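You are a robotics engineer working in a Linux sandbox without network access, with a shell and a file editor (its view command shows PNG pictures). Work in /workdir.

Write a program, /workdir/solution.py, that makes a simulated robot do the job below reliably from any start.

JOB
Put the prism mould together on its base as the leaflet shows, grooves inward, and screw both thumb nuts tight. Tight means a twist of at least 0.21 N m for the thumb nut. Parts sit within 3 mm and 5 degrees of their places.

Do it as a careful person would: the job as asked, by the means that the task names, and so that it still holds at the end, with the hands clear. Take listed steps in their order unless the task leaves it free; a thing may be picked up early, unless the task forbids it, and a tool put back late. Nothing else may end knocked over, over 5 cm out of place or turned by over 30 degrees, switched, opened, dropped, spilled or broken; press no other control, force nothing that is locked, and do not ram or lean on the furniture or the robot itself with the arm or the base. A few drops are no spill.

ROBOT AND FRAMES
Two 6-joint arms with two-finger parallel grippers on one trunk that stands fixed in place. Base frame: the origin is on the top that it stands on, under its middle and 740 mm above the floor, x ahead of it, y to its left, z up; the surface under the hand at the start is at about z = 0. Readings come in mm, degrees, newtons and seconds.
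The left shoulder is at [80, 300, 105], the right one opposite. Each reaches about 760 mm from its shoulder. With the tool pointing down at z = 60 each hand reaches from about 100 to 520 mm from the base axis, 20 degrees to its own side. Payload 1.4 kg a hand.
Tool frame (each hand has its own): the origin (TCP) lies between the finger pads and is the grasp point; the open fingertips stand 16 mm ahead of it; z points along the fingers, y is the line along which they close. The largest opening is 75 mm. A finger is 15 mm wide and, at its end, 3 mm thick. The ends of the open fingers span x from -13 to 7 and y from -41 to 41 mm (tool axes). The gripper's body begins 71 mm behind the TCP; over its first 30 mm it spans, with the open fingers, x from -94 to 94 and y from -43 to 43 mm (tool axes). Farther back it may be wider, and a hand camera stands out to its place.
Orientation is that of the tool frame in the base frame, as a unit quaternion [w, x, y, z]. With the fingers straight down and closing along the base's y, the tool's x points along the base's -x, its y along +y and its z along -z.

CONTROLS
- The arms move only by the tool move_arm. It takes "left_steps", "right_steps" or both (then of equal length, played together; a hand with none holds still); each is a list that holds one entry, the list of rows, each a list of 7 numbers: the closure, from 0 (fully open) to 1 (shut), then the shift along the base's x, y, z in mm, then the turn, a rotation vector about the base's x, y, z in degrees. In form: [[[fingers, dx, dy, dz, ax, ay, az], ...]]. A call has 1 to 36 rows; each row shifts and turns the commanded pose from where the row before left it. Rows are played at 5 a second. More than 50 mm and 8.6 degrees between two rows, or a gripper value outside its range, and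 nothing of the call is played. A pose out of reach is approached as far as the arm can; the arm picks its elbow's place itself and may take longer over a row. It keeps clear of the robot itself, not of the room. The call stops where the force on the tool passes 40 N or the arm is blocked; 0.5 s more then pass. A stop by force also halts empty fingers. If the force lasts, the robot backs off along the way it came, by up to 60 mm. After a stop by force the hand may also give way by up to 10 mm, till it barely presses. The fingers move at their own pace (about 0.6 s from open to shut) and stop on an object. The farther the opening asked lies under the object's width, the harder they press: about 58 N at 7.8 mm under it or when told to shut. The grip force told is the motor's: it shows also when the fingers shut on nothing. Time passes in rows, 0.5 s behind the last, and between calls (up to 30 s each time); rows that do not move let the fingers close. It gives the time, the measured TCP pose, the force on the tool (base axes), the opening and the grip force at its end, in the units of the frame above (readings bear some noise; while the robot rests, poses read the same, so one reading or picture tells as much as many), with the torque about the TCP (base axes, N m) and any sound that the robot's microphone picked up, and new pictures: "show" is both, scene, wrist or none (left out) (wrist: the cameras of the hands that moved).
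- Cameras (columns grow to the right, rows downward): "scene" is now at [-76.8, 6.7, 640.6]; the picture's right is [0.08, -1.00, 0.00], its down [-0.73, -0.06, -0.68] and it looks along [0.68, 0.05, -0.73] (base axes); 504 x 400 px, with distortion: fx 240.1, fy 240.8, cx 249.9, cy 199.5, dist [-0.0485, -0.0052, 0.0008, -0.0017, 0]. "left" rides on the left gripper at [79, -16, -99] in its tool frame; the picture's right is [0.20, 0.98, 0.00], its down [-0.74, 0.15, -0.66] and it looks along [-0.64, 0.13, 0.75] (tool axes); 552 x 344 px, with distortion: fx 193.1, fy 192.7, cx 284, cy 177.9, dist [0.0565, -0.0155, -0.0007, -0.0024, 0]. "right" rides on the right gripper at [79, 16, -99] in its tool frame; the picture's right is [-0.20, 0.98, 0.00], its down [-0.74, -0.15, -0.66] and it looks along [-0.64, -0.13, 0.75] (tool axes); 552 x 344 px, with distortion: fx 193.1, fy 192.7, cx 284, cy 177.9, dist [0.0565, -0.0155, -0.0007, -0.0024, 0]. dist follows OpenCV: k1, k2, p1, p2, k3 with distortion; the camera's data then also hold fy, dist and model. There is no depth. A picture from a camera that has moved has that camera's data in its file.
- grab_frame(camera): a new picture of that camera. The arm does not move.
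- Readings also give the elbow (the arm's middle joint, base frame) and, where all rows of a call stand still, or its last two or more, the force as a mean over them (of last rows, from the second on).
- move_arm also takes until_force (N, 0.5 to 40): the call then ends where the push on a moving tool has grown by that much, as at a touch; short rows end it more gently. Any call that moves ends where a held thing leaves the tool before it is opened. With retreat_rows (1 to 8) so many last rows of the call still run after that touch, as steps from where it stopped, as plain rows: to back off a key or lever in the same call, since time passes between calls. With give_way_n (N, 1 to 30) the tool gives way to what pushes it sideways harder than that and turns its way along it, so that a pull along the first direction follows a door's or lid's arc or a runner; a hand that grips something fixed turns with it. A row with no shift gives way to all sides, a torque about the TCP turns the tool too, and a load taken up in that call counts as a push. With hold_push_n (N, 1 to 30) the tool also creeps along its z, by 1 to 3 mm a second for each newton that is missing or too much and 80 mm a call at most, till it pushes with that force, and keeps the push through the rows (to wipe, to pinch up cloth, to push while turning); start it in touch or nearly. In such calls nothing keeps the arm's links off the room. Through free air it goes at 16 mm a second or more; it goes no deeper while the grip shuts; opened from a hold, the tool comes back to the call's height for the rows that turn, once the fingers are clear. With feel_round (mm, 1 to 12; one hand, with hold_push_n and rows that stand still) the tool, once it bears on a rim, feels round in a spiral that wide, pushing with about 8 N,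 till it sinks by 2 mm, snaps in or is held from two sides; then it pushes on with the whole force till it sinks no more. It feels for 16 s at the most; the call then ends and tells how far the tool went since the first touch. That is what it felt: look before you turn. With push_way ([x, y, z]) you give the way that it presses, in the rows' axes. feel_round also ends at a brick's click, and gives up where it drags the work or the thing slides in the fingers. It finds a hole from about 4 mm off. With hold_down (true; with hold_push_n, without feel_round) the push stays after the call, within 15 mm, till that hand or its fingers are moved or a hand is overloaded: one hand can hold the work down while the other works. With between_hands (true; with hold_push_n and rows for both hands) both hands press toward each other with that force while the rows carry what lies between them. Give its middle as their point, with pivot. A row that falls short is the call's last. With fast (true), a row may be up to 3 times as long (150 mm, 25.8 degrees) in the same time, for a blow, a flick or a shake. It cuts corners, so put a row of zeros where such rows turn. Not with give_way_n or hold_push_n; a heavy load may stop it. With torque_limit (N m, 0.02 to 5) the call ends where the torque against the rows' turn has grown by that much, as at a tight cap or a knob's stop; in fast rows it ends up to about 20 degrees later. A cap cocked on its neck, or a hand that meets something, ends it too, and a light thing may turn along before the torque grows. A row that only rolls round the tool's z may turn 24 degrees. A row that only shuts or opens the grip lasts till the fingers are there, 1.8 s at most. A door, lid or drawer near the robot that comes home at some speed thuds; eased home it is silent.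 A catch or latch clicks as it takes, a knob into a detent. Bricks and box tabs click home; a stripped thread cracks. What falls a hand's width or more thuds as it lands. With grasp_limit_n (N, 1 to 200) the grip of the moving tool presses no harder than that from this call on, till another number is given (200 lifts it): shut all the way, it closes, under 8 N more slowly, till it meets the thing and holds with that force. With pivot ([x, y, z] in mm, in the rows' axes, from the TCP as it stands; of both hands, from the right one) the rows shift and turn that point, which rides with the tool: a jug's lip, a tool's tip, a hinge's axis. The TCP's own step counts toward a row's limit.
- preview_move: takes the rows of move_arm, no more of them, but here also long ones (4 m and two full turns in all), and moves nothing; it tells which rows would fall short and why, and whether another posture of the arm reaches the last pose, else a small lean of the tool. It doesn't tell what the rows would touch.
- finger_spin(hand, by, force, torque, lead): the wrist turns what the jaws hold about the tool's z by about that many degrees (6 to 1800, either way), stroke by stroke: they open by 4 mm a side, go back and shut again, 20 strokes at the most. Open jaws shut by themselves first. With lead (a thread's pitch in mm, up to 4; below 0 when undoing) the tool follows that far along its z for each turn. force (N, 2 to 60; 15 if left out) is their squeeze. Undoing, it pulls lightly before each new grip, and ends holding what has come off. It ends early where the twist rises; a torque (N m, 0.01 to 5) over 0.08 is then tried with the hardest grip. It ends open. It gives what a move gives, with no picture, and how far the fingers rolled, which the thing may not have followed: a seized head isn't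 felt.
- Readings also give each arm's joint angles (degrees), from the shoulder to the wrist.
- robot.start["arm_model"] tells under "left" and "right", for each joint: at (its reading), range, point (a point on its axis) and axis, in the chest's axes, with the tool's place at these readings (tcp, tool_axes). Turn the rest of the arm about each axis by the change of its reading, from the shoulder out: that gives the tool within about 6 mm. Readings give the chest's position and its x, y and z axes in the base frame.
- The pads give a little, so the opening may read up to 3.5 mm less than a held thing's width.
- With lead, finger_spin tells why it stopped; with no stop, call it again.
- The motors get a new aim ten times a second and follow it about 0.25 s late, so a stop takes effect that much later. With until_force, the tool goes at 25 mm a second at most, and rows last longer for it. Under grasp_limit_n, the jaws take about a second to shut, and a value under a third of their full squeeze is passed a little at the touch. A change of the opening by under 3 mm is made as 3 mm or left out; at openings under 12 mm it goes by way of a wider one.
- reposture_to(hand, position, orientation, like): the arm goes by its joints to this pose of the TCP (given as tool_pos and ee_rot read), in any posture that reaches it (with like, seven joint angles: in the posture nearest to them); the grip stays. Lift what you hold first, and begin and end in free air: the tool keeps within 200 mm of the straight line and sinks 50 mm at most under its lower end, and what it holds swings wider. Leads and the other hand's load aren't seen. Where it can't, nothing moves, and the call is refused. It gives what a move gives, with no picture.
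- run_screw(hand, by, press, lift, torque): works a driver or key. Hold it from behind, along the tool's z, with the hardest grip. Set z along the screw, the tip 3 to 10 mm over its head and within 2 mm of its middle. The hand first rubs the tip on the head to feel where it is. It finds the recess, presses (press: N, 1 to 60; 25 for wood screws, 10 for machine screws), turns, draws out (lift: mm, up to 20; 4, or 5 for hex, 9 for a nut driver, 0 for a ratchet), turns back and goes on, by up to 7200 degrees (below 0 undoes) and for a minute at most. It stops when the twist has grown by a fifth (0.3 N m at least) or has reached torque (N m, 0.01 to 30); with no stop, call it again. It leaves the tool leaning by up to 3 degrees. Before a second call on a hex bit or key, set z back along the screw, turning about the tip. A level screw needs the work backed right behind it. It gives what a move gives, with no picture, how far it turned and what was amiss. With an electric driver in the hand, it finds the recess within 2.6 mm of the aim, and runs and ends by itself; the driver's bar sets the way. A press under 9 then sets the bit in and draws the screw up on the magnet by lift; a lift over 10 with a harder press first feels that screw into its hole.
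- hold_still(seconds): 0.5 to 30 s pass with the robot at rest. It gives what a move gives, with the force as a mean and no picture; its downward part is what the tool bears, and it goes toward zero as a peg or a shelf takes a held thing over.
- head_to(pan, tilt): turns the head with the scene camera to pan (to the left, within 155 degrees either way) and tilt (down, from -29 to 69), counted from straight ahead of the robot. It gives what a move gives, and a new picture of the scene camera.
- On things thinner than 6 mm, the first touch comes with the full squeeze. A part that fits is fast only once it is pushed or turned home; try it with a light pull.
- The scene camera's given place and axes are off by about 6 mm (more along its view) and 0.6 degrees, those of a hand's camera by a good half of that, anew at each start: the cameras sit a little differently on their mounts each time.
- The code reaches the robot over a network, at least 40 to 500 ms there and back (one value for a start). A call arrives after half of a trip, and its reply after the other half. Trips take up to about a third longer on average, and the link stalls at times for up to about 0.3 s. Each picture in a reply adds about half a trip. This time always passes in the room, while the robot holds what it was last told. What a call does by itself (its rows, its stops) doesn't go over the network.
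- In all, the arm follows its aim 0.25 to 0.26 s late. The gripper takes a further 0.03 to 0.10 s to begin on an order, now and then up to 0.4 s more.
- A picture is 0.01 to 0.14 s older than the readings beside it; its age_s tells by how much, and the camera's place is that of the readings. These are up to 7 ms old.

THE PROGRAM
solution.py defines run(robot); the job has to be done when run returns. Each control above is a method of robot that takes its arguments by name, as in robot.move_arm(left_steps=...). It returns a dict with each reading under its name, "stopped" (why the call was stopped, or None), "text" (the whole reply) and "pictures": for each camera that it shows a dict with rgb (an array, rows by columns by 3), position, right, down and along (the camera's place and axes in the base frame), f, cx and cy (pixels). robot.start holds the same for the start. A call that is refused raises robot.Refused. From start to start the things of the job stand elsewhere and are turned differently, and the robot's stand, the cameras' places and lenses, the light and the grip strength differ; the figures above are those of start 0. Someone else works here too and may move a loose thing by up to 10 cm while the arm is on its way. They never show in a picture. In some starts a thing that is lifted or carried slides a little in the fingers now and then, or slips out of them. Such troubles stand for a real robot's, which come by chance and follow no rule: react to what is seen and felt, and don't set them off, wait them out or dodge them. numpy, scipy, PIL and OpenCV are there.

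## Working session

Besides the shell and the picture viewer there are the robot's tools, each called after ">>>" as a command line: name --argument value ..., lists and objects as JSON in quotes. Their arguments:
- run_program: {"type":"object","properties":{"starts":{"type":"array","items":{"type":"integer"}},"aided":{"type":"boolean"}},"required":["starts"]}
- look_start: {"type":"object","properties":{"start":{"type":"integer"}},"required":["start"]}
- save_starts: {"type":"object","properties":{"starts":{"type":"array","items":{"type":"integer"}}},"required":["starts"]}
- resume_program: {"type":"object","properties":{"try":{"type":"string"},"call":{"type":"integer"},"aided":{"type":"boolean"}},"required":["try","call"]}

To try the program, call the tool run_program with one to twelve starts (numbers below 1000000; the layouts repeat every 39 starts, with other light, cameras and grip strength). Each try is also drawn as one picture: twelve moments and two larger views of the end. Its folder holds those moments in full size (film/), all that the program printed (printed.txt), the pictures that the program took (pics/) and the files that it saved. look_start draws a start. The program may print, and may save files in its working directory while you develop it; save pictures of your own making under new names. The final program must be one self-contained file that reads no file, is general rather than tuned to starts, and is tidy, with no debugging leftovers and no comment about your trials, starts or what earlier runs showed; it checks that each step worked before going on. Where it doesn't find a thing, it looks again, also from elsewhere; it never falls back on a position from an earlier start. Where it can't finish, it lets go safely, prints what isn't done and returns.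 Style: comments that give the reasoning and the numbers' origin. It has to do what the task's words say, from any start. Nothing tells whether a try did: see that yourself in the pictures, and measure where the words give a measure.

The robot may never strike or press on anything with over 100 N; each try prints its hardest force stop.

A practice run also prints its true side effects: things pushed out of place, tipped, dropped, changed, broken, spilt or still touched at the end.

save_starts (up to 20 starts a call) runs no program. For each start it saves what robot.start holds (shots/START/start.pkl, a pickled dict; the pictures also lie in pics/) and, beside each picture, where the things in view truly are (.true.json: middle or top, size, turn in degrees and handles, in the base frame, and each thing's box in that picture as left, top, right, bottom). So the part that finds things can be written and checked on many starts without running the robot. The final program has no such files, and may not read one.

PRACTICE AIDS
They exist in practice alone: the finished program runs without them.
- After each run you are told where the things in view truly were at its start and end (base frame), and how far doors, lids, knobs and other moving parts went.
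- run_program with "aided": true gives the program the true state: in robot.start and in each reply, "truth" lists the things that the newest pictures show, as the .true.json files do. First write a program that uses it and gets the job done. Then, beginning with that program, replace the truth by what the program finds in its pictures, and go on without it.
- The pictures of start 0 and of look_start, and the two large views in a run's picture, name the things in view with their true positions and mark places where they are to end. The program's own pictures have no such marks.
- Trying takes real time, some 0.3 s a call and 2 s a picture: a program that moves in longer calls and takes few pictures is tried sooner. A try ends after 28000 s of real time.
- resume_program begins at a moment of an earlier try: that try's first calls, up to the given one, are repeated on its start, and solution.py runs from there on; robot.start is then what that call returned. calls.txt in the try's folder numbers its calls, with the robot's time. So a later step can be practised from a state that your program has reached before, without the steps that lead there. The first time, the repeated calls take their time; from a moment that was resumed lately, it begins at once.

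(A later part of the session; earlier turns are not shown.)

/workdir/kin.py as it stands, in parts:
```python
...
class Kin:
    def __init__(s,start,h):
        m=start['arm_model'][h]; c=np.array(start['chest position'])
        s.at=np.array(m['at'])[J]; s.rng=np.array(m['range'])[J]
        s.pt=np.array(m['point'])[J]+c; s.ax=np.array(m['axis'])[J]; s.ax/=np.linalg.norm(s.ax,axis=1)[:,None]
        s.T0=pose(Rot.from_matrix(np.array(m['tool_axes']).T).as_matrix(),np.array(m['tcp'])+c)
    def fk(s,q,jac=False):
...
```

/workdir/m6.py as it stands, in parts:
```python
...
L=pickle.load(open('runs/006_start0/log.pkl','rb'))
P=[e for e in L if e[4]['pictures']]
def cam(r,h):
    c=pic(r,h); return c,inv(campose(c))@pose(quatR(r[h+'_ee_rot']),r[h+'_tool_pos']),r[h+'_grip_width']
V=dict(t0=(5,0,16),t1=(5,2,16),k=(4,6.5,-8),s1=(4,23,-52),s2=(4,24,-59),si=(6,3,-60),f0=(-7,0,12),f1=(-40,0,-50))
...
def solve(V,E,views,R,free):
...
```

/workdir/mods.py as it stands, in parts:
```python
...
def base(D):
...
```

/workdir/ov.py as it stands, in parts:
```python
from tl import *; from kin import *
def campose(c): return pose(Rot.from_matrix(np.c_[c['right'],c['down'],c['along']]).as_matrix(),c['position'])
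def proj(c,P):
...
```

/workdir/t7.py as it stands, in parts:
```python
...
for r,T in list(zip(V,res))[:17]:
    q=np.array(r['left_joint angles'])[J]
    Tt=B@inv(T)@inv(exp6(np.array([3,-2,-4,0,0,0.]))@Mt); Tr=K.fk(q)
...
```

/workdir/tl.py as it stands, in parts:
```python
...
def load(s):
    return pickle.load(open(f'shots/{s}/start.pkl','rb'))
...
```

```bash
cd /workdir && df -h . | tail -1 && mkdir -p old src && mv t[1-9].py m[1-7].py old/ && cat > src/a_geometry.py <<'E'
"""Assembles the prism mould: end plates, walls, hopper, collars, thumb nuts (the leaflet's order).

The parts fit with about 1.5 mm of lead-in, while the arms' readings are off by several
millimetres and degrees. So one Kalman filter holds the errors of both arms and cameras and the
pose of every part, and each picture corrects it by matching the parts' edges. All moves are
planned in that corrected frame. Units are mm and degrees throughout.
"""
import itertools

import cv2
import numpy as np
from scipy.spatial import ConvexHull
from scipy.spatial.transform import Rotation

RAD = np.pi / 180
inv = np.linalg.inv
norm = np.linalg.norm


class Trouble(Exception):
    """A step has not worked; the message says what was seen or felt."""


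# ---------------------------------------------------------------------------- rigid motions

def turn(vector):
    """Rotation matrix (or a stack of them) of a rotation vector in degrees."""
    return Rotation.from_rotvec(np.array(vector, float), degrees=True).as_matrix()


def turn_vector(matrix):
    return Rotation.from_matrix(matrix).as_rotvec(degrees=True)


def pose(position=(0, 0, 0), rotation=np.eye(3)):
    T = np.eye(4)
    T[:3, :3], T[:3, 3] = rotation, position
    return T


def upright(x=0.0, y=0.0, z=0.0, yaw=0.0):
    return pose((x, y, z), turn((0, 0, yaw)))


def yaw_of(T):
    return np.arctan2(T[1, 0], T[0, 0]) / RAD


def carry(T, points):
    return np.asarray(points) @ T[:3, :3].T + T[:3, 3]


def nudge(T, step):
    """T shifted by step[:3] and turned about its own origin by step[3:], in its parent's axes."""
    return pose(T[:3, 3] + step[:3], turn(step[3:]) @ T[:3, :3])


def step_between(A, B):
    """The step for which nudge(A, step) is B."""
    return np.r_[B[:3, 3] - A[:3, 3], turn_vector(B[:3, :3] @ A[:3, :3].T)]


def lifted(T, height):
    return upright(z=height) @ T


def twist_map(origin, axes=np.eye(3)):
    """Maps a small step about `origin`, in `axes`, to the same motion about the world's origin."""
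    return np.block([[axes, np.cross(origin, axes.T).T * RAD], [np.zeros((3, 3)), axes]])


def corners(xs, ys, zs):
    return np.array(list(itertools.product(xs, ys, zs)), float)


FINGERS_DOWN = pose(rotation=np.diag([-1.0, 1.0, -1.0]))

E
cat > src/b_shapes.py <<'E'

# ---------------------------------------------------------------------------- the parts' shapes
# Sizes were measured by fitting these edges to hand-camera pictures. Each part's origin is the
# middle of its underside.

BASE_TOP = 8.0          # thickness of the base plate
FENCE_TOP = 18.0        # top of the holders that take the end plates
WALL_HEIGHT = 40.0      # of walls and end plates alike
STUD_Y, STUD_TOP = 118.0, 102.0
PLATE_Y = 86.0          # middle of the holders' slots
GROOVES = (-75.0, -25.0, 25.0, 75.0)
HOPPER_HEIGHT, EAR_HEIGHT = 28.0, 8.0
COLLAR_HEIGHT, NUT_HEIGHT = 24.0, 16.0
TRAY_FLOOR = 4.0

# How a picture changes across an edge, going into the part: (brighter, greener, bluer).
ANY, BRIGHTER, DARKER = (0, 0, 0), (1, 0, 0), (-1, 0, 0)
LESS_GREEN, BLUER = (0, -1, 0), (0, 0, 1)
UP, NONE = (0, 0, 1), (0, 0, 0)


class Shape:
    """A part as points along its visible edges, and as boxes that hide what lies behind them."""
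    SPACING = 2.0

    def __init__(self):
        self._rows, self.boxes = [], []

    def line(self, a, b, change=ANY, inward=NONE, face=NONE, radius=0.0):
        """An edge seen only from the side of `face`; with a radius, a cylinder's outline."""
        a, b = np.array(a, float), np.array(b, float)
        n = max(1, int(round(norm(b - a) / self.SPACING)))
        edge = self._rows[-1][-1] + 1 if self._rows else 0
        for u in (np.arange(n) + 0.5) / n:
            self._rows.append([*(a + u * (b - a)), *((b - a) / n), *inward, *face, *change, radius, edge])

    def rim(self, points, z, change, skip=()):
        """The edges of a level face that lies to the left of the closed chain `points`."""
        points = np.c_[points, np.full(len(points), z)]
        for i, (a, b) in enumerate(zip(points, np.roll(points, -1, 0))):
            if i not in skip:
                self.line(a, b, change, np.cross(UP, b - a) / norm(b - a), UP)

    def rectangle(self, xs, ys, z, change, hole=False, skip=()):
        (x0, x1), (y0, y1) = sorted(xs), sorted(ys)
        self.rim([(x0, y0), (x1, y0), (x1, y1), (x0, y1)][::-1 if hole else 1], z, change, skip)

    def circle(self, y, z, radius, change, hole=False, sides=12, skip=()):
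        angles = np.arange(sides) * 2 * np.pi / sides * (-1 if hole else 1)
        radius *= 2 / (1 + np.cos(np.pi / sides))       # the chords straddle the circle
        self.rim(np.c_[radius * np.cos(angles), y + radius * np.sin(angles)], z, change, skip)

    def foot(self, x, y, z=0.0):
        """The lower edges of a block with half sizes x and y."""
        for s in (1, -1):
            self.line((-x, s * y, z), (x, s * y, z), face=(0, s, 0))
            self.line((s * x, -y, z), (s * x, y, z), face=(s, 0, 0))

    def cylinder(self, y, z0, z1, radius):
        for r in (radius, -radius):
            self.line((0, y, z0), (0, y, z1), radius=r)

    def solid(self, xs, ys, zs):
        self.boxes.append(np.sort(np.array([xs, ys, zs], float).T, 0))

    def finish(self):
        rows = np.array(self._rows)
        self.point, self.along, self.inward, self.face, self.change = np.split(rows[:, :15], 5, 1)
        self.radius, self.edge = rows[:, 15], rows[:, 16].astype(int)
        self.boxes = np.array(self.boxes).reshape(-1, 2, 3)
        return self


def base_shape():
    s = Shape()
    s.rectangle((-107.3, 107.3), (-134.8, 134.8), BASE_TOP, LESS_GREEN)
    s.solid((-107.5, 107.5), (-135, 135), (0, BASE_TOP))
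    for v in (1, -1):
        s.cylinder(v * STUD_Y, 10, 72, 4.0)
        s.cylinder(v * STUD_Y, 82, 99, 3.85)
        s.circle(v * STUD_Y, 100.7, 3.0, ANY, sides=8)
        s.solid((-2.8, 2.8), (v * STUD_Y - 2.8, v * STUD_Y + 2.8), (BASE_TOP, 100.5))
        for u in (1, -1):       # a holder: inner fence, outer fence, end stop
            s.rectangle((u * 83.6, u * 103.2), (v * 73.55, v * 78.15), FENCE_TOP, BRIGHTER)
            s.rectangle((u * 70.1, u * 103.2), (v * 94.0, v * 98.5), FENCE_TOP, BRIGHTER)
            s.rectangle((u * 96.9, u * 101.6), (v * 79.5, v * 93), FENCE_TOP, BRIGHTER, skip=(0, 2))
            for x, ys in ((84, (73, 79)), (70.5, (93, 99.5)), (96, (79, 93))):
                s.solid((u * x, u * 103.5), (v * ys[0], v * ys[1]), (BASE_TOP, FENCE_TOP))
    return s.finish()


def plate_shape():
    """The grooves are on the -y side, 11 wide and 4 deep, and flare out at the top."""
    s = Shape()
    top = [(94.8, 6), (-94.8, 6), (-94.8, -6)]
    for x in GROOVES:
        top += [(x - 6.8, -6), (x - 6.8, -1.75), (x + 6.8, -1.75), (x + 6.8, -6)]
    s.rim(top + [(94.8, -6)], WALL_HEIGHT, BRIGHTER)
    s.solid((-95, 95), (-2, 6), (0, WALL_HEIGHT))
    s.line((-95, 6, 0), (95, 6, 0), face=(0, 1, 0))
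    lands = np.r_[-95, np.add.outer(GROOVES, (-5.4, 5.4)).ravel(), 95].reshape(-1, 2)
    for x0, x1 in lands:
        s.solid((x0, x1), (-6, 0), (0, WALL_HEIGHT - 2.5))
        s.line((x0, -6, 0), (x1, -6, 0), face=(0, -1, 0))
        for x in (x0, x1):
            s.line((x, -6, 2), (x, -6, 36), face=(0, -1, 0))
    for x in (-95, 95):
        s.line((x, 6, 2), (x, 6, 38), face=(0, 1, 0))
    return s.finish()


def wall_shape():
    s = Shape()
    s.rectangle((-82.9, 82.9), (-4.85, 4.85), WALL_HEIGHT, BRIGHTER)
    s.foot(83.5, 5)
    for x, y, _ in corners((-83.5, 83.5), (-5, 5), [0]):
        s.line((x, y, 2), (x, y, 38))
    s.solid((-83.5, 83.5), (-5, 5), (0, WALL_HEIGHT))
    return s.finish()


def hopper_shape():
    """A frame of 5 mm walls with two dividers along y, and an ear for each stud."""
    s = Shape()
    s.rectangle((-75, 75), (-85, 85), HOPPER_HEIGHT, BLUER)
    for xs in ((-70, -27.5), (-22.5, 22.5), (27.5, 70)):
        s.rectangle(xs, (-80, 80), HOPPER_HEIGHT, BLUER, hole=True)
    for v in (1, -1):
        s.solid((v * 70, v * 75), (-85, 85), (0, HOPPER_HEIGHT))
        s.solid((v * 22.5, v * 27.5), (-85, 85), (0, HOPPER_HEIGHT))
        s.solid((-75, 75), (v * 80, v * 85), (0, HOPPER_HEIGHT))
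        s.solid((-13, 13), (v * 85, v * 130), (0, EAR_HEIGHT))
        s.circle(v * STUD_Y, EAR_HEIGHT, 4.65, BLUER, hole=True, sides=10)
        s.circle(v * STUD_Y, EAR_HEIGHT, 14, BLUER, skip=range(7, 11) if v > 0 else range(1, 5))
        s.line((v * 75, -85, 0), (v * 75, 85, 0), BLUER, (0, 0, 1), (v, 0, 0))
        for u in (1, -1):
            s.line((u * 13, v * 86, EAR_HEIGHT), (u * 13, v * 110, EAR_HEIGHT), BLUER, (-u, 0, 0), UP)
            s.line((u * 13, v * 85, 0), (u * 75, v * 85, 0), BLUER, (0, 0, 1), (0, v, 0))
    return s.finish()


def ring_shape(radius, bore, height):
    s = Shape()
    s.circle(0, height, radius, BRIGHTER, sides=16)
    s.circle(0, height, bore, BRIGHTER, hole=True, sides=10)
    s.cylinder(0, 1, height - 1, radius)
    for a in np.arange(16) * 22.5:
        out, side = turn((0, 0, a)).T[:2]
        s.line(radius * (0.99 * out - 0.2 * side), radius * (0.99 * out + 0.2 * side), face=out)
    for a in (25 * RAD, 45 * RAD, 65 * RAD):
        x, y = radius * np.cos(a), radius * np.sin(a)
        s.solid((-x, x), (-y, y), (0, height))
    return s.finish()


SHAPES = {'base': base_shape(), 'plate': plate_shape(), 'wall': wall_shape(), 'hopper': hopper_shape(),
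          'collar': ring_shape(11.0, 4.4, COLLAR_HEIGHT), 'nut': ring_shape(13.8, 4.0, NUT_HEIGHT)}

# A finger is a wedge. In tool axes, with y counted outward from its pad: the chain of its outer
# front edge from the tip back, and the edge of the pad that lies away from the camera.
FINGER_FRONT = np.array([(6.35, 3.03, 13.42), (6.63, 7.5, -12.37), (6.8, 24.98, -54.55), (6.35, 25.22, -61.87)])
FINGER_BACK = np.array([(-8.18, -0.34, 11.34), (-56.4, 2.63, -42.4)])
FINGER_TIP = np.array([8.17, -0.31, 14.53])
FULL_OPENING = 75.0


def finger_shape(camera_side):
    """The outline of the fully open fingers; it shows the filter where the camera sits."""
    s = Shape()
    for v in (1, -1):
        tip, *front, back0, back1 = (np.vstack([FINGER_TIP, FINGER_FRONT, FINGER_BACK])
                                     + (0, FULL_OPENING / 2, 0)) * (1, v, 1)
        for a, b in list(zip(front, front[1:]))[:3 if v == camera_side else 2]:
            s.line(a + 0.1 * (b - a), a + 0.87 * (b - a), DARKER, (0, -v, 0))
        s.line(back0 + 0.05 * (back1 - back0), back0 + 0.7 * (back1 - back0), DARKER, (0, v, 0))
        s.line(tip, front[0], DARKER, (0, 0, -1))
    return s.finish()


def gripper_pieces(opening):
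    """Convex pieces that enclose the fingers, their carriages and the gripper's body."""
    w = opening / 2
    pieces = [corners((-94, -6), (-45, 45), (-70, -95)), corners((-70, 7), (-w - 26, w + 26), (-61, -72))]
    for v in (1, -1):
        tip, knee, shoulder, root = (corners((7, back), (v * w, v * (w + thick)), [z]) for back, thick, z in
                                     ((-8, 3, 16), (-29, 7.5, -12), (-66, 25, -54), (-70, 25, -62)))
        pieces += [np.vstack([tip, knee]), np.vstack([knee, shoulder, root])]
    return pieces

E
cat > src/c_vision.py <<'E'

# ---------------------------------------------------------------------------- the filter

class Belief:
    """Mean and covariance of everything that is not known exactly."""

    def __init__(self):
        self.x, self.P = np.zeros(0), np.zeros((0, 0))

    def add(self, sigmas):
        n, k = len(self.x), len(sigmas)
        self.x, self.P = np.r_[self.x, np.zeros(k)], np.pad(self.P, (0, k))
        self.loosen(slice(n, n + k), sigmas)
        return slice(n, n + k)

    def loosen(self, slot, sigmas, keep=1.0):
        """Keeps that share of what is known about `slot` and adds new doubt."""
        self.x[slot] *= keep
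        self.P[slot, :] *= keep
        self.P[:, slot] *= keep
        self.P[slot, slot] += np.diag(np.square(sigmas))

    def posterior(self, H, weight, value):
        """Mean and covariance if H @ (x - self.x) were measured as `value`."""
        HW = H.T * weight
        P = np.linalg.solve(np.eye(len(self.x)) + self.P @ (HW @ H), self.P)
        return self.x + P @ (HW @ value), (P + P.T) / 2


class Thing:
    """A part or camera with an uncertain pose in its parent: the world (None), a hand or the base."""

    def __init__(self, belief, kind, anchor, sigmas, parent=None, shape=None):
        self.belief, self.kind, self.anchor, self.parent = belief, kind, anchor, parent
        self.shape = shape or SHAPES.get(kind)
        self.slot = belief.add(sigmas)
        self.match, self.marks = 0.0, 0     # how well and with how many points the last picture showed it

    def frame(self, x):
        """Its pose in the world for state x, and how that moves with x (as a twist at the origin)."""
        above, G = self.parent.frame(x) if self.parent else (np.eye(4), np.zeros((6, len(x))))
        T = above @ nudge(self.anchor, x[self.slot])
        G[:, self.slot] += twist_map(T[:3, 3], above[:3, :3])
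        return T, G

    @property
    def pose(self):
        return self.frame(self.belief.x)[0]

    @property
    def local(self):
        return nudge(self.anchor, self.belief.x[self.slot])

    def put(self, anchor, sigmas, parent=None):
        """Forgets the old pose for a new one."""
        self.anchor, self.parent = anchor, parent
        self.belief.loosen(self.slot, sigmas, keep=0)

    def hand_over(self, parent, sigmas):
        """Lets it ride with a new parent from here on, keeping what is known of their relation."""
        b = self.belief
        T, G = self.frame(b.x)
        above, G_above = parent.frame(b.x) if parent else (np.eye(4), 0)
        F = np.eye(len(b.x))
        F[self.slot] = inv(twist_map(T[:3, 3], above[:3, :3])) @ (G - G_above)
        b.P, b.x[self.slot] = F @ b.P @ F.T, 0
        self.anchor, self.parent = inv(above) @ T, parent
        b.loosen(self.slot, sigmas)

    def constrain(self, local, sigmas):
        """Tells the filter that contact holds it at this pose in its parent, to within `sigmas`."""
        b = self.belief
        b.x, b.P = b.posterior(np.eye(len(b.x))[self.slot], np.power(sigmas, -2.0), step_between(self.local, local))


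# ---------------------------------------------------------------------------- matching edges

def hidden_by(boxes, eye, points):
    """Which points lie behind one of the boxes (shrunk a little, so that their own edges show)."""
    rays = points - eye
    rays = 1 / np.where(np.abs(rays) < 1e-9, 1e-9, rays)[:, None]
    t0, t1 = (boxes[:, 0] + 0.45 - eye) * rays, (boxes[:, 1] - 0.45 - eye) * rays
    enter, leave = np.minimum(t0, t1).max(2), np.maximum(t0, t1).min(2)
    return ((enter < leave) & (enter < 1) & (leave > 0)).any(1)


def edge_strength(gradient, change):
    """The expected change counts in full; any other change counts less, since light varies."""
    size = norm(gradient, axis=-1)
    return np.where(change.any(-1), np.maximum((gradient * change).sum(-1), 0.35 * size), size)


class Marks:
    """The edge points that a picture should show: owner, edge, world point, pixel, normal, change."""

    def __init__(self, **columns):
        self.__dict__.update(columns)

    def __len__(self):
        return len(self.owner)

    def only(self, which):
        return Marks(**{name: column[which] for name, column in vars(self).items()})


class View:
    """One picture, with the camera that took it and the things that may be in it."""

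    def __init__(self, picture, camera, things):
        self.camera, self.things, self.belief = camera, things, camera.belief
        self.focal = np.array([picture['f'], picture['fy']])
        self.centre = np.array([picture['cx'], picture['cy']]) - 0.5    # pixel centres are integers here
        self.dist = picture['dist']
        self.rgb = picture['rgb']
        r, g, b = cv2.split(cv2.GaussianBlur(self.rgb.astype(np.float32), (0, 0), 0.5))
        self.channels = np.dstack([(r + g + b) / 3, 2 * g - r - b, b - r])
        self.blocked = np.zeros(self.rgb.shape[:2], np.uint8)

    def project(self, points):
        """Pixels of points in camera axes; those far outside the lens model land off the picture."""
        depth = np.maximum(points[..., 2], 1e-3)
        x, y = points[..., 0] / depth, points[..., 1] / depth
        k1, k2, p1, p2, _ = self.dist
        r = np.minimum(x * x + y * y, 3.6)
        gain = 1 + r * (k1 + r * k2)
        u, v = x * gain + 2 * p1 * x * y + p2 * (r + 2 * x * x), y * gain + p1 * (r + 2 * y * y) + 2 * p2 * x * y
        return np.clip(np.stack([u, v], -1), -20, 20) * self.focal + self.centre

    def block(self, points, margin):
        """Leaves out the part of the picture that a convex piece (in camera axes) covers."""
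        outline = cv2.convexHull(self.project(points).round().astype(np.int32))
        cv2.fillConvexPoly(self.blocked, outline, 1)
        cv2.polylines(self.blocked, [outline], True, 1, 2 * margin + 1)

    def free(self, pixels):
        height, width = self.blocked.shape
        u, v = np.moveaxis(pixels.round().astype(int), -1, 0)
        inside = (u > 3) & (u < width - 4) & (v > 4) & (v < height - 4)
        return inside & (self.blocked[v.clip(0, height - 1), u.clip(0, width - 1)] == 0)

    def marks(self, wanted, x, spacing=3.0):
        """The visible edge points of the wanted things for state x, about `spacing` pixels apart."""
        eye = self.camera.frame(x)[0]
        poses = {thing: thing.frame(x)[0] for thing in {*self.things, *wanted}}
        columns = []
        for i, thing in enumerate(wanted):
            s, T = thing.shape, inv(eye) @ poses[thing]
            sight = inv(T)[:3, 3] - s.point
            side = np.cross(s.along, sight)
            side /= norm(side, axis=1, keepdims=True) + 1e-9
            level = np.cross(side, s.along) / norm(s.along, axis=1, keepdims=True)
            sine = np.minimum(np.abs(s.radius) / ((sight * level).sum(1) + 1e-9), 0.99)[:, None]
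            point = s.point + s.radius[:, None] * side * np.sqrt(1 - sine ** 2) + np.abs(s.radius)[:, None] * sine * level
            pixel = self.project(carry(T, point))
            along = self.project(carry(T, point + s.along)) - pixel
            length = norm(along, axis=1) + 1e-9
            normal = along[:, ::-1] * (-1, 1) / length[:, None]
            normal[((self.project(carry(T, point + 0.1 * s.inward)) - pixel) * normal).sum(1) < 0] *= -1
            keep = ~s.face.any(1) | ((s.face * sight).sum(1) > 0.08 * norm(sight, axis=1))
            keep &= np.arange(len(pixel)) * 0.618 % 1 < length / spacing      # thins them out evenly
            if thing.kind != 'fingers':
                keep &= self.free(pixel)
            columns.append([c[keep] for c in (np.full(len(pixel), i), s.edge + 1000 * i,
                                              carry(poses[thing], point), pixel, normal, s.change)])
        m = Marks(**dict(zip(('owner', 'edge', 'point', 'pixel', 'normal', 'change'),
                             map(np.concatenate, zip(*columns)))))
        for thing in self.things:
            back = inv(poses[thing])
            m = m.only(~hidden_by(thing.shape.boxes, carry(back, eye[:3, 3]), carry(back, m.point)))
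        return m

    def slopes(self, wanted, m, x):
        """How far each mark moves along its normal, in pixels, per unit of the state."""
        eye, G_eye = self.camera.frame(x)
        g = np.stack([((self.project(carry(inv(eye), m.point + 0.01 * e)) - m.pixel) * m.normal).sum(1) / 0.01
                      for e in np.eye(3)], 1)
        rows, H = np.c_[g, np.cross(m.point, g) * RAD], np.zeros((len(m), len(x)))
        for i, thing in enumerate(wanted):
            H[m.owner == i] = rows[m.owner == i] @ (thing.frame(x)[1] - G_eye)
        return H

    def edges(self, m, reach):
        """Offsets and strengths of the four clearest edges along each mark's normal."""
        offsets = np.arange(-reach - 1.5, reach + 1.6, 0.5)
        profile = 0
        for k in (-1, 0, 1):
            at = m.pixel[:, None] + offsets[:, None] * m.normal[:, None] + k * (m.normal[:, None, ::-1] * (-1, 1))
            profile += cv2.remap(self.channels, at.astype(np.float32), None, cv2.INTER_CUBIC,
                                 borderMode=cv2.BORDER_REPLICATE) / 3
        g = edge_strength((profile[:, 4:] + profile[:, 3:-1] - profile[:, 1:-3] - profile[:, :-4]) / 3,
                          m.change[:, None])
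        before, here, after = g[:, :-2], g[:, 1:-1], g[:, 2:]
        peak = np.where((here > before) & (here >= after) & (here > 2), here, 0)
        where = offsets[3:-3] + np.clip(0.25 * (before - after) / np.minimum(before - 2 * here + after, -1e-6), -1, 1)
        best = np.argsort(-peak, 1)[:, :4]
        return np.take_along_axis(where, best, 1), np.take_along_axis(peak, best, 1)

    def fit(self, wanted, x, reaches):
        """Pulls the things' edges onto the picture's, from ever closer. Gives x, P, marks, trust."""
        b = self.belief
        for reach in reaches:
            m = self.marks(wanted, x)
            if not len(m):
                return b.x, b.P, m, np.zeros(0)
            H, start, each = self.slopes(wanted, m, x), x, np.arange(len(m))
            offset, strength = self.edges(m, reach)
            merit = strength ** 2 / (strength ** 2 + 25) * (strength / (strength.max(1, keepdims=True) + 1e-6)) ** 0.7
            for width in (reach / 2, reach / 3, reach / 3.5):
                score = merit * np.exp(-0.5 * ((offset - (H @ (x - start))[:, None]) / width) ** 2)
                pick = score.argmax(1)
                trust = score[each, pick] / (score[each, pick] + 0.1)
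                # A point is good to 0.3 px, but a whole edge can be off by 0.2 px, however long it is.
                weight = trust / (0.3 ** 2 + 0.2 ** 2 * np.bincount(m.edge, trust)[m.edge]) / max(1, width) ** 2
                x, P = b.posterior(H, weight, offset[each, pick] + H @ (start - b.x))
        m.miss = offset[each, pick] - H @ (x - start)
        return x, P, m, trust

    def guesses(self, wanted, count):
        """Likely states to start a fit from: the best of a grid over what is most in doubt."""
        b = self.belief
        m = self.marks(wanted, b.x)
        m = m.only(slice(None, None, 1 + len(m) // 250))
        if len(m) < 8:
            return [b.x], 0.0
        values, vectors = np.linalg.eigh(b.P)
        root = vectors * np.sqrt(np.maximum(values, 0))
        _, spread, ways = np.linalg.svd(self.slopes(wanted, m, b.x) @ root / np.sqrt(len(m)), full_matrices=False)
        if spread[0] < 1.5:
            return [b.x], spread[0]
        spread, ways = spread[:4], ways[:4] @ root.T        # pixels and states per standard deviation
        pitch = 2.0
        while np.prod(2 * (3 * spread // pitch) + 1) > 12000:
            pitch *= 1.15
        grid = np.array(list(itertools.product(*(np.arange(-n, n + 1) for n in 3 * spread // pitch))))
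        grid = grid[norm(grid * pitch / spread, axis=1) < 3.6]
        steps = grid * pitch / spread @ ways

        smooth = cv2.GaussianBlur(self.channels, (0, 0), 0.8)
        du, dv = cv2.Sobel(smooth, -1, 1, 0) / 4, cv2.Sobel(smooth, -1, 0, 1) / 4
        eye, G_eye = self.camera.frame(b.x)
        pixels = np.zeros((len(steps), len(m), 2))
        for i in np.unique(m.owner):
            points = m.point[m.owner == i]
            pivot = eye[:3, 3] if len(wanted) > 1 else points.mean(0)
            move = steps @ (inv(twist_map(pivot)) @ (wanted[i].frame(b.x)[1] - G_eye)).T
            moved = (points - pivot) @ turn(move[:, 3:]).transpose(0, 2, 1) + pivot + move[:, None, :3]
            pixels[:, m.owner == i] = self.project(carry(inv(eye), moved))
        u, v = np.moveaxis(pixels.round().astype(int), -1, 0)
        u, v = u.clip(0, du.shape[1] - 1), v.clip(0, du.shape[0] - 1)
        sector = np.round(np.arctan2(m.normal[:, 1], m.normal[:, 0]) / (np.pi / 8)) % 16
        groups, group = np.unique(np.c_[np.where(m.change.any(1), sector, sector % 8), m.change], axis=0, return_inverse=True)
        score = np.zeros(len(steps))
        for k, (angle, *change) in enumerate(groups):
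            c, s = np.cos(angle * np.pi / 8), np.sin(angle * np.pi / 8)
            clear = np.maximum(edge_strength(c * du + s * dv, np.float32(change)) - norm(c * dv - s * du, axis=2), 0)
            clear = (clear ** 2 / (clear ** 2 + 50) * (1 - self.blocked)).astype(np.float32)
            clear = cv2.GaussianBlur(cv2.dilate(clear, np.ones((3, 3))), (0, 0), 0.7 * pitch)
            score += clear[v[:, group.ravel() == k], u[:, group.ravel() == k]].sum(1)
        chosen = []
        for _ in range(count):
            chosen.append(score.argmax())
            score[np.abs(grid - grid[chosen[-1]]).max(1) < 2.5] = -1
        return [b.x + steps[k] for k in dict.fromkeys(chosen)], spread[0]

    def correct(self, wanted, enough=0.4):
        """Corrects the belief by those of the wanted things whose edges are found; gives these."""
        b = self.belief
        starts, doubt = self.guesses(wanted, 6)
        reaches = (8, 5, 3, 2) if doubt > 4 else (5, 3, 2) if doubt > 0.8 else (3, 2)
        x, P, m, trust = max((self.fit(wanted, x, reaches) for x in starts), key=lambda fit: fit[3].sum())
        self.last = wanted, m, trust
        for i, thing in enumerate(wanted):
            thing.marks = int((m.owner == i).sum())
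            thing.match = trust[m.owner == i].sum() / max(thing.marks, 1)
        found = [thing for thing in wanted if thing.marks >= 10 and thing.match > enough]
        if found:
            b.x, b.P = self.fit(found, x, (2.5, 2))[:2]
        return found

E
cat > src/d_arm.py <<'E'

# ---------------------------------------------------------------------------- the arms

JOINTS = [0, 1, 3, 4, 5, 6]     # the third of the seven joint readings is a dummy
WRIST = 3                       # the wrist's pitch joint; its limit bounds the reach with fingers down


class Arm:
    """One arm: where its tool truly is, and how to get it to a true pose in spite of its friction."""

    # Per joint, from comparing readings with pictures of the base.
    OFFSET = (0.8, 0.8, 1.2, 3.0, 3.0, 2.5)             # spread of the constant reading errors
    WANDER = np.array([0.05, 0.06, 0.08, 0.12, 0.12, 0.12])      # the part that changes with posture
    FLEX = np.array([0.5, 0.1, 0.0, 0.28, 0.24, 0.3])   # share of its lag that the reading doesn't show
    FRICTION = (0.6, 1.3, 1.15, 1.05, 1.05, 1.0)        # how far a moving joint trails its aim

    def __init__(self, robot, name, belief):
        self.robot, self.name, self.belief = robot, name, belief
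        start = robot.start
        model, chest = start['arm_model'][name], np.array(start['chest position'])
        self.home, self.range = np.array(model['at'])[JOINTS], np.array(model['range'])[JOINTS]
        self.points, self.axes = np.array(model['point'])[JOINTS] + chest, np.array(model['axis'])[JOINTS]
        self.axes /= norm(self.axes, axis=1, keepdims=True)
        self.home_pose = pose(np.array(model['tcp']) + chest, turn(turn_vector(np.array(model['tool_axes']).T)))
        self.side = np.sign(self.points[0, 1])

        self.offset, self.shift = belief.add(self.OFFSET), belief.add((10, 10, 8))
        self.sag, self.flex = belief.add((0.4, 0.4, 0.4)), belief.add((0.15, 0.05, 0.05, 0.1, 0.1, 0.1))
        self.wander = belief.add(self.WANDER)

        self.reading = self.aim = self.read_joints(start)
        self.joints, self.lag = self.reading, np.zeros(6)
        self.opening, self.closure, self.held = start[name + '_grip_width'], 0.0, None
        # A joint rests anywhere in a band about its aim. Its middle and half width are learnt on the way.
        self.band = np.c_[np.zeros(6), self.FRICTION]
        self.band_doubt = np.tile(np.diag([0.2 ** 2, 0.25 ** 2]), (6, 1, 1))

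        mount = inv(self.read_pose(start)) @ camera_pose(start['pictures'][name])
        self.camera = Thing(belief, 'camera', mount, (3.3, 2.2, 3.3, 0.3, 0.3, 0.3), self)
        self.fingers = Thing(belief, 'fingers', np.eye(4), np.zeros(6), self, finger_shape(np.sign(mount[1, 3])))

    # ---- kinematics

    def forward(self, q):
        """Tool poses for a stack of joint angles, and their Jacobians at the tool."""
        q = np.atleast_2d(q)
        R, p = np.tile(np.eye(3), (len(q), 1, 1)), np.zeros((len(q), 3))
        points, axes = [], []
        for point, axis, angle in zip(self.points, self.axes, (q - self.home).T):
            points.append(R @ point + p)
            axes.append(R @ axis)
            R = R @ turn(np.outer(angle, axis))
            p = points[-1] - R @ point
        T = np.tile(np.eye(4), (len(q), 1, 1))
        T[:, :3, :3], T[:, :3, 3] = R @ self.home_pose[:3, :3], R @ self.home_pose[:3, 3] + p
        axes, levers = np.stack(axes, 2), T[:, :3, 3:] - np.stack(points, 2)
        return T, np.concatenate([np.cross(axes, levers, axis=1) * RAD, axes], 1)

    def inverse(self, goals, q, lean=False):
        """Joint angles for a stack of poses. With `lean`, the tool tilts where the wrist would hit its limit."""
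        q = np.tile(q, (len(goals), 1)) if np.ndim(q) == 1 else q.copy()
        for _ in range(40):
            T, J = self.forward(q)
            error = np.c_[goals[:, :3, 3] - T[:, :3, 3], turn_vector(goals[:, :3, :3] @ T[:, :3, :3].transpose(0, 2, 1))]
            step = np.linalg.solve(J, error[..., None])[..., 0]
            if lean:
                way = np.linalg.solve(J, np.c_[np.zeros((len(q), 3)), J[:, 3:, WRIST]][..., None])[..., 0]
                excess = q[:, WRIST] + step[:, WRIST] - self.limits()[WRIST, 1] - self.errors(self.belief.x, q)[:, WRIST] + 0.5
                step -= way * (np.maximum(excess, 0) / way[:, WRIST])[:, None]
            q += step * np.minimum(1, 15 / (np.abs(step).max(1, keepdims=True) + 1e-9))
            if np.abs(step).max() < 2e-3:
                break
        return q

    def limits(self):
        """The robot refuses aims within 2 degrees of a limit, and the aim runs ahead by the friction."""
        return self.range + (3.8, -3.8)

    def weight_levers(self, q):
        """Lever of the hand's weight about the three pitch joints, in units of 300 mm."""
        return self.forward(q)[1][:, 2, 1:4] / (300 * RAD)

    def errors(self, x, q):
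        """True joint angles minus `joints`, for a stack of postures."""
        errors = np.tile(x[self.offset] + x[self.wander] + x[self.flex] * self.lag, (len(np.atleast_2d(q)), 1))
        errors[:, 1:4] += x[self.sag] * self.weight_levers(q)
        return errors

    def frame(self, x):
        """The tool's true pose for state x, and how that moves with x (see Thing.frame)."""
        (T,), (J,) = self.forward(self.joints + self.errors(x, self.joints))
        T[:3, 3] += x[self.shift]
        J, G = twist_map(T[:3, 3]) @ J, np.zeros((6, len(x)))
        G[:, self.offset] = G[:, self.wander] = J
        G[:, self.flex], G[:, self.sag] = J * self.lag, J[:, 1:4] * self.weight_levers(self.joints)
        G[:3, self.shift] = np.eye(3)
        return T, G

    @property
    def pose(self):
        return self.frame(self.belief.x)[0]

    def joints_for(self, poses, lean=False):
        """The values of `joints` that put the tool truly at these poses."""
        x = self.belief.x
        q = self.inverse(pose(-x[self.shift]) @ np.array(poses), self.joints, lean)
        return q - self.errors(x, q)

    def room(self, poses):
        """For each pose, how many degrees the joint nearest to its limit has left (negative: out of reach)."""
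        q, limits = self.joints_for(poses), self.limits()
        reached = self.forward(q + self.errors(self.belief.x, q))[0][:, :3, 3] + self.belief.x[self.shift]
        room = np.minimum(q - limits[:, 0], limits[:, 1] - q).min(1)
        return np.where(norm(reached - np.array(poses)[:, :3, 3], axis=1) < 1, room, -99)

    # ---- readings

    def read_pose(self, reply):
        w, *xyz = reply[self.name + '_ee_rot']
        return pose(reply[self.name + '_tool_pos'], Rotation.from_quat([*xyz, w]).as_matrix())

    def read_joints(self, reply):
        """Joint readings come in steps of 0.1 degrees, 0.7 mm at the tool; the pose reading refines them."""
        q = np.array(reply[self.name + '_joint angles'])[JOINTS]
        (T,), (J,) = self.forward(q)
        return q + np.linalg.solve(J.T @ J + np.eye(6), J.T @ step_between(T, self.read_pose(reply)))

    def take_in(self, reply):
        self.reply, self.opening = reply, reply[self.name + '_grip_width']
        self.reading = self.read_joints(reply)
        lag = self.reading - self.aim
        joints = self.reading + self.FLEX * lag
        keep = np.exp(-norm(joints - self.joints) / 50)
        jolt = np.hypot(0.01, 0.06 * np.minimum(np.abs(lag - self.lag), 1))
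        self.belief.loosen(self.wander, np.hypot(self.WANDER * np.sqrt(1 - keep ** 2), jolt), keep)
        self.band_doubt[:, 0, 0] += 0.03 ** 2 + (1 - keep) * 0.25 ** 2
        self.band_doubt[:, 1, 1] += 0.02 ** 2 + (1 - keep) * 0.1 ** 2
        self.joints, self.lag = joints, lag

    def learn_band(self, heading):
        """A joint that has just moved freely rests at the trailing edge of its band."""
        for j in np.flatnonzero(heading):
            h, P = np.array([1, heading[j]]), self.band_doubt[j]
            gain = P @ h / (h @ P @ h + 0.1 ** 2)
            self.band[j] += gain * (self.aim[j] - self.joints[j] - h @ self.band[j])
            self.band_doubt[j] = P - np.outer(gain, h @ P)
        self.band[:, 1] = self.band[:, 1].clip(0.2, 2.5)

    # ---- moving

    def send(self, aims, rest=1):
        """Plays joint aims as rows of move_arm. Gives False if the robot stopped on the way."""
        poses, rows = self.forward(np.array([self.aim, *aims]))[0], []
        for a, b in zip(poses, poses[1:]):
            step = step_between(a, b)
            n = int(max(norm(step[:3]) / 48, norm(step[3:]) / 8.3)) + 1      # a row may be 50 mm, 8.6 degrees
            rows += [[self.closure, *(step / n).tolist()]] * n
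        rows += [[self.closure, 0, 0, 0, 0, 0, 0]] * rest
        for i in range(0, len(rows), 36):
            reply = self.robot.move_arm(**{self.name + '_steps': [rows[i:i + 36]]})
            if reply['stopped'] or 'short' in reply['text']:
                print('STOP', self.name, reply['text'][-300:])
                self.find_aim(reply)
                return False
        self.aim = aims[-1] if len(aims) else self.aim
        self.take_in(reply)
        return True

    def find_aim(self, reply):
        """After a stop the robot's aim isn't known, so it is set anew to where the arm stands."""
        self.aim = self.read_joints(reply) + self.band[:, 0]
        self.aim = self.aim.clip(*(self.range + (2.5, -2.5)).T)
        T = self.forward(self.aim)[0][0]
        *xyz, w = Rotation.from_matrix(T[:3, :3]).as_quat().tolist()
        self.take_in(self.robot.reposture_to(hand=self.name, position=T[:3, 3].tolist(), orientation=[w, *xyz],
                                             like=reply[self.name + '_joint angles']))

    def follow(self, path, free=True, rest=1):
        """Leads the joints along `path`, aiming ahead of each by its friction."""
        at, aim, heading, aims = self.joints, self.aim, np.zeros(6), []
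        for q in path:
            moves = np.abs(q - at) > 0.03
            heading = np.where(moves, np.sign(q - at), heading)
            at = np.where(moves, q, at)
            aim = np.where(moves, q + self.band[:, 0] + heading * self.band[:, 1], aim)
            aims.append(aim.clip(*(self.range + (2.2, -2.2)).T))
        done = self.send(aims, rest)
        if done and free:
            self.learn_band(heading)
        return done

    def move(self, *goals, speed=120.0, lean=False, free=True):
        """Takes the tool along straight lines through true poses, easing into each."""
        poses, T = [], self.pose
        for goal in goals:
            step = step_between(T, goal)
            n = int(np.ceil(max(norm(step[:3]), 4 * norm(step[3:])) / (0.2 * speed) * 1.5 + 0.5))
            poses += [nudge(T, step * u) for u in (1 - np.cos(np.arange(1, n + 1) / n * np.pi)) / 2]
            T = goal
        return self.follow(self.joints_for(poses, lean), free)

    def relax(self):
        """Moves the aim to the middle of the band, so that the arm neither creeps nor pushes."""
        self.send([self.reading + self.band[:, 0]], rest=0)

    def set_opening(self, opening):
        self.closure = float(np.clip(1 - opening / FULL_OPENING, 0, 1))
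        self.send([], rest=2)


def camera_pose(picture):
    return pose(picture['position'], turn(turn_vector(np.c_[picture['right'], picture['down'], picture['along']])))

E
python - <<'E'
import pickle
r=pickle.load(open('/workdir/shots/0/start.pkl','rb')); print(r['pictures']['left']['right'],r['pictures']['left']['position'],r['arm_model']['left'])
import json; print(json.load(open('/workdir/shots/0/pics/000_scene.true.json'))['things'][:6])
E
```

```text
/dev/vda        252G  1.9G   80G   3% /
[-0.2075  0.9781 -0.0138] [320.  277.5 209.5] {'at': [0.61, 25.12, 0.0, 77.58, 78.1, 89.01, 0.84], 'range': [[-148.0, 173.0], [-88.0, 118.0], [0.0, 0.0], [2.0, 175.0], [-88.0, 88.0], [2.0, 178.0], [-118.0, 118.0]], 'point': [[60.0, 300.0, -40.9], [80.0, 299.8, 0.0], [80.0, 299.8, 0.0], [192.1, 298.6, 239.1], [444.3, 295.9, 243.7], [482.7, 295.5, 169.2], [442.7, 295.3, 134.4]], 'axis': [[0.0, 0.0, -1.0], [0.0106, 0.9999, 0.0], [0.0, 0.0, 0.0], [0.0106, 0.9999, 0.0], [0.0106, 0.9999, 0.0], [0.9998, -0.0106, -0.014], [0.0142, 0.0172, 0.9998]], 'slides': [False, False, False, False, False, False, False], 'tcp': [396.9, 292.9, 4.1], 'tool_axes': [[-0.9999, -0.004, 0.0143], [-0.0043, 0.9998, -0.0171], [-0.0142, -0.0172, -0.9998]]}
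[{'name': 'prism mould base', 'centre': [336.0, 44.0, 51.0], 'size': [270.0, 215.0, 102.0], 'yaw': -91.0, 'tilt': 0, 'foot_top_z': [0.0, 102.0], 'box': [198, 210, 292, 277]}, {'name': 'mould wall', 'centre': [290.0, 326.0, 24.0], 'size': [167.0, 10.0, 40.0], 'yaw': -90.0, 'tilt': 0, 'foot_top_z': [4.0, 44.0], 'box': [131, 238, 183, 251]}, {'name': 'mould wall', 'centre': [340.0, 334.0, 24.0], 'size': [167.0, 10.0, 40.0], 'yaw': -90.0, 'tilt': 0, 'foot_top_z': [4.0, 44.0], 'box': [130, 224, 185, 237]}, {'name': 'mould wall', 'centre': [390.0, 326.0, 24.0], 'size': [167.0, 10.0, 40.0], 'yaw': -90.0, 'tilt': 0, 'foot_top_z': [4.0, 44.0], 'box': [139, 211, 191, 224]}, {'name': 'mould wall', 'centre': [440.0, 334.0, 24.0], 'size': [167.0, 10.0, 40.0], 'yaw': -90.0, 'tilt': 0, 'foot_top_z': [4.0, 44.0], 'box': [142, 200, 192, 212]}, {'name': 'grooved end plate', 'centre': [240.0, 330.0, 24.0], 'size': [12.0, 190.0, 40.0], 'yaw': 0.0, 'tilt': 0, 'foot_top_z': [4.0, 44.0], 'box': [132, 252, 181, 266]}]
```

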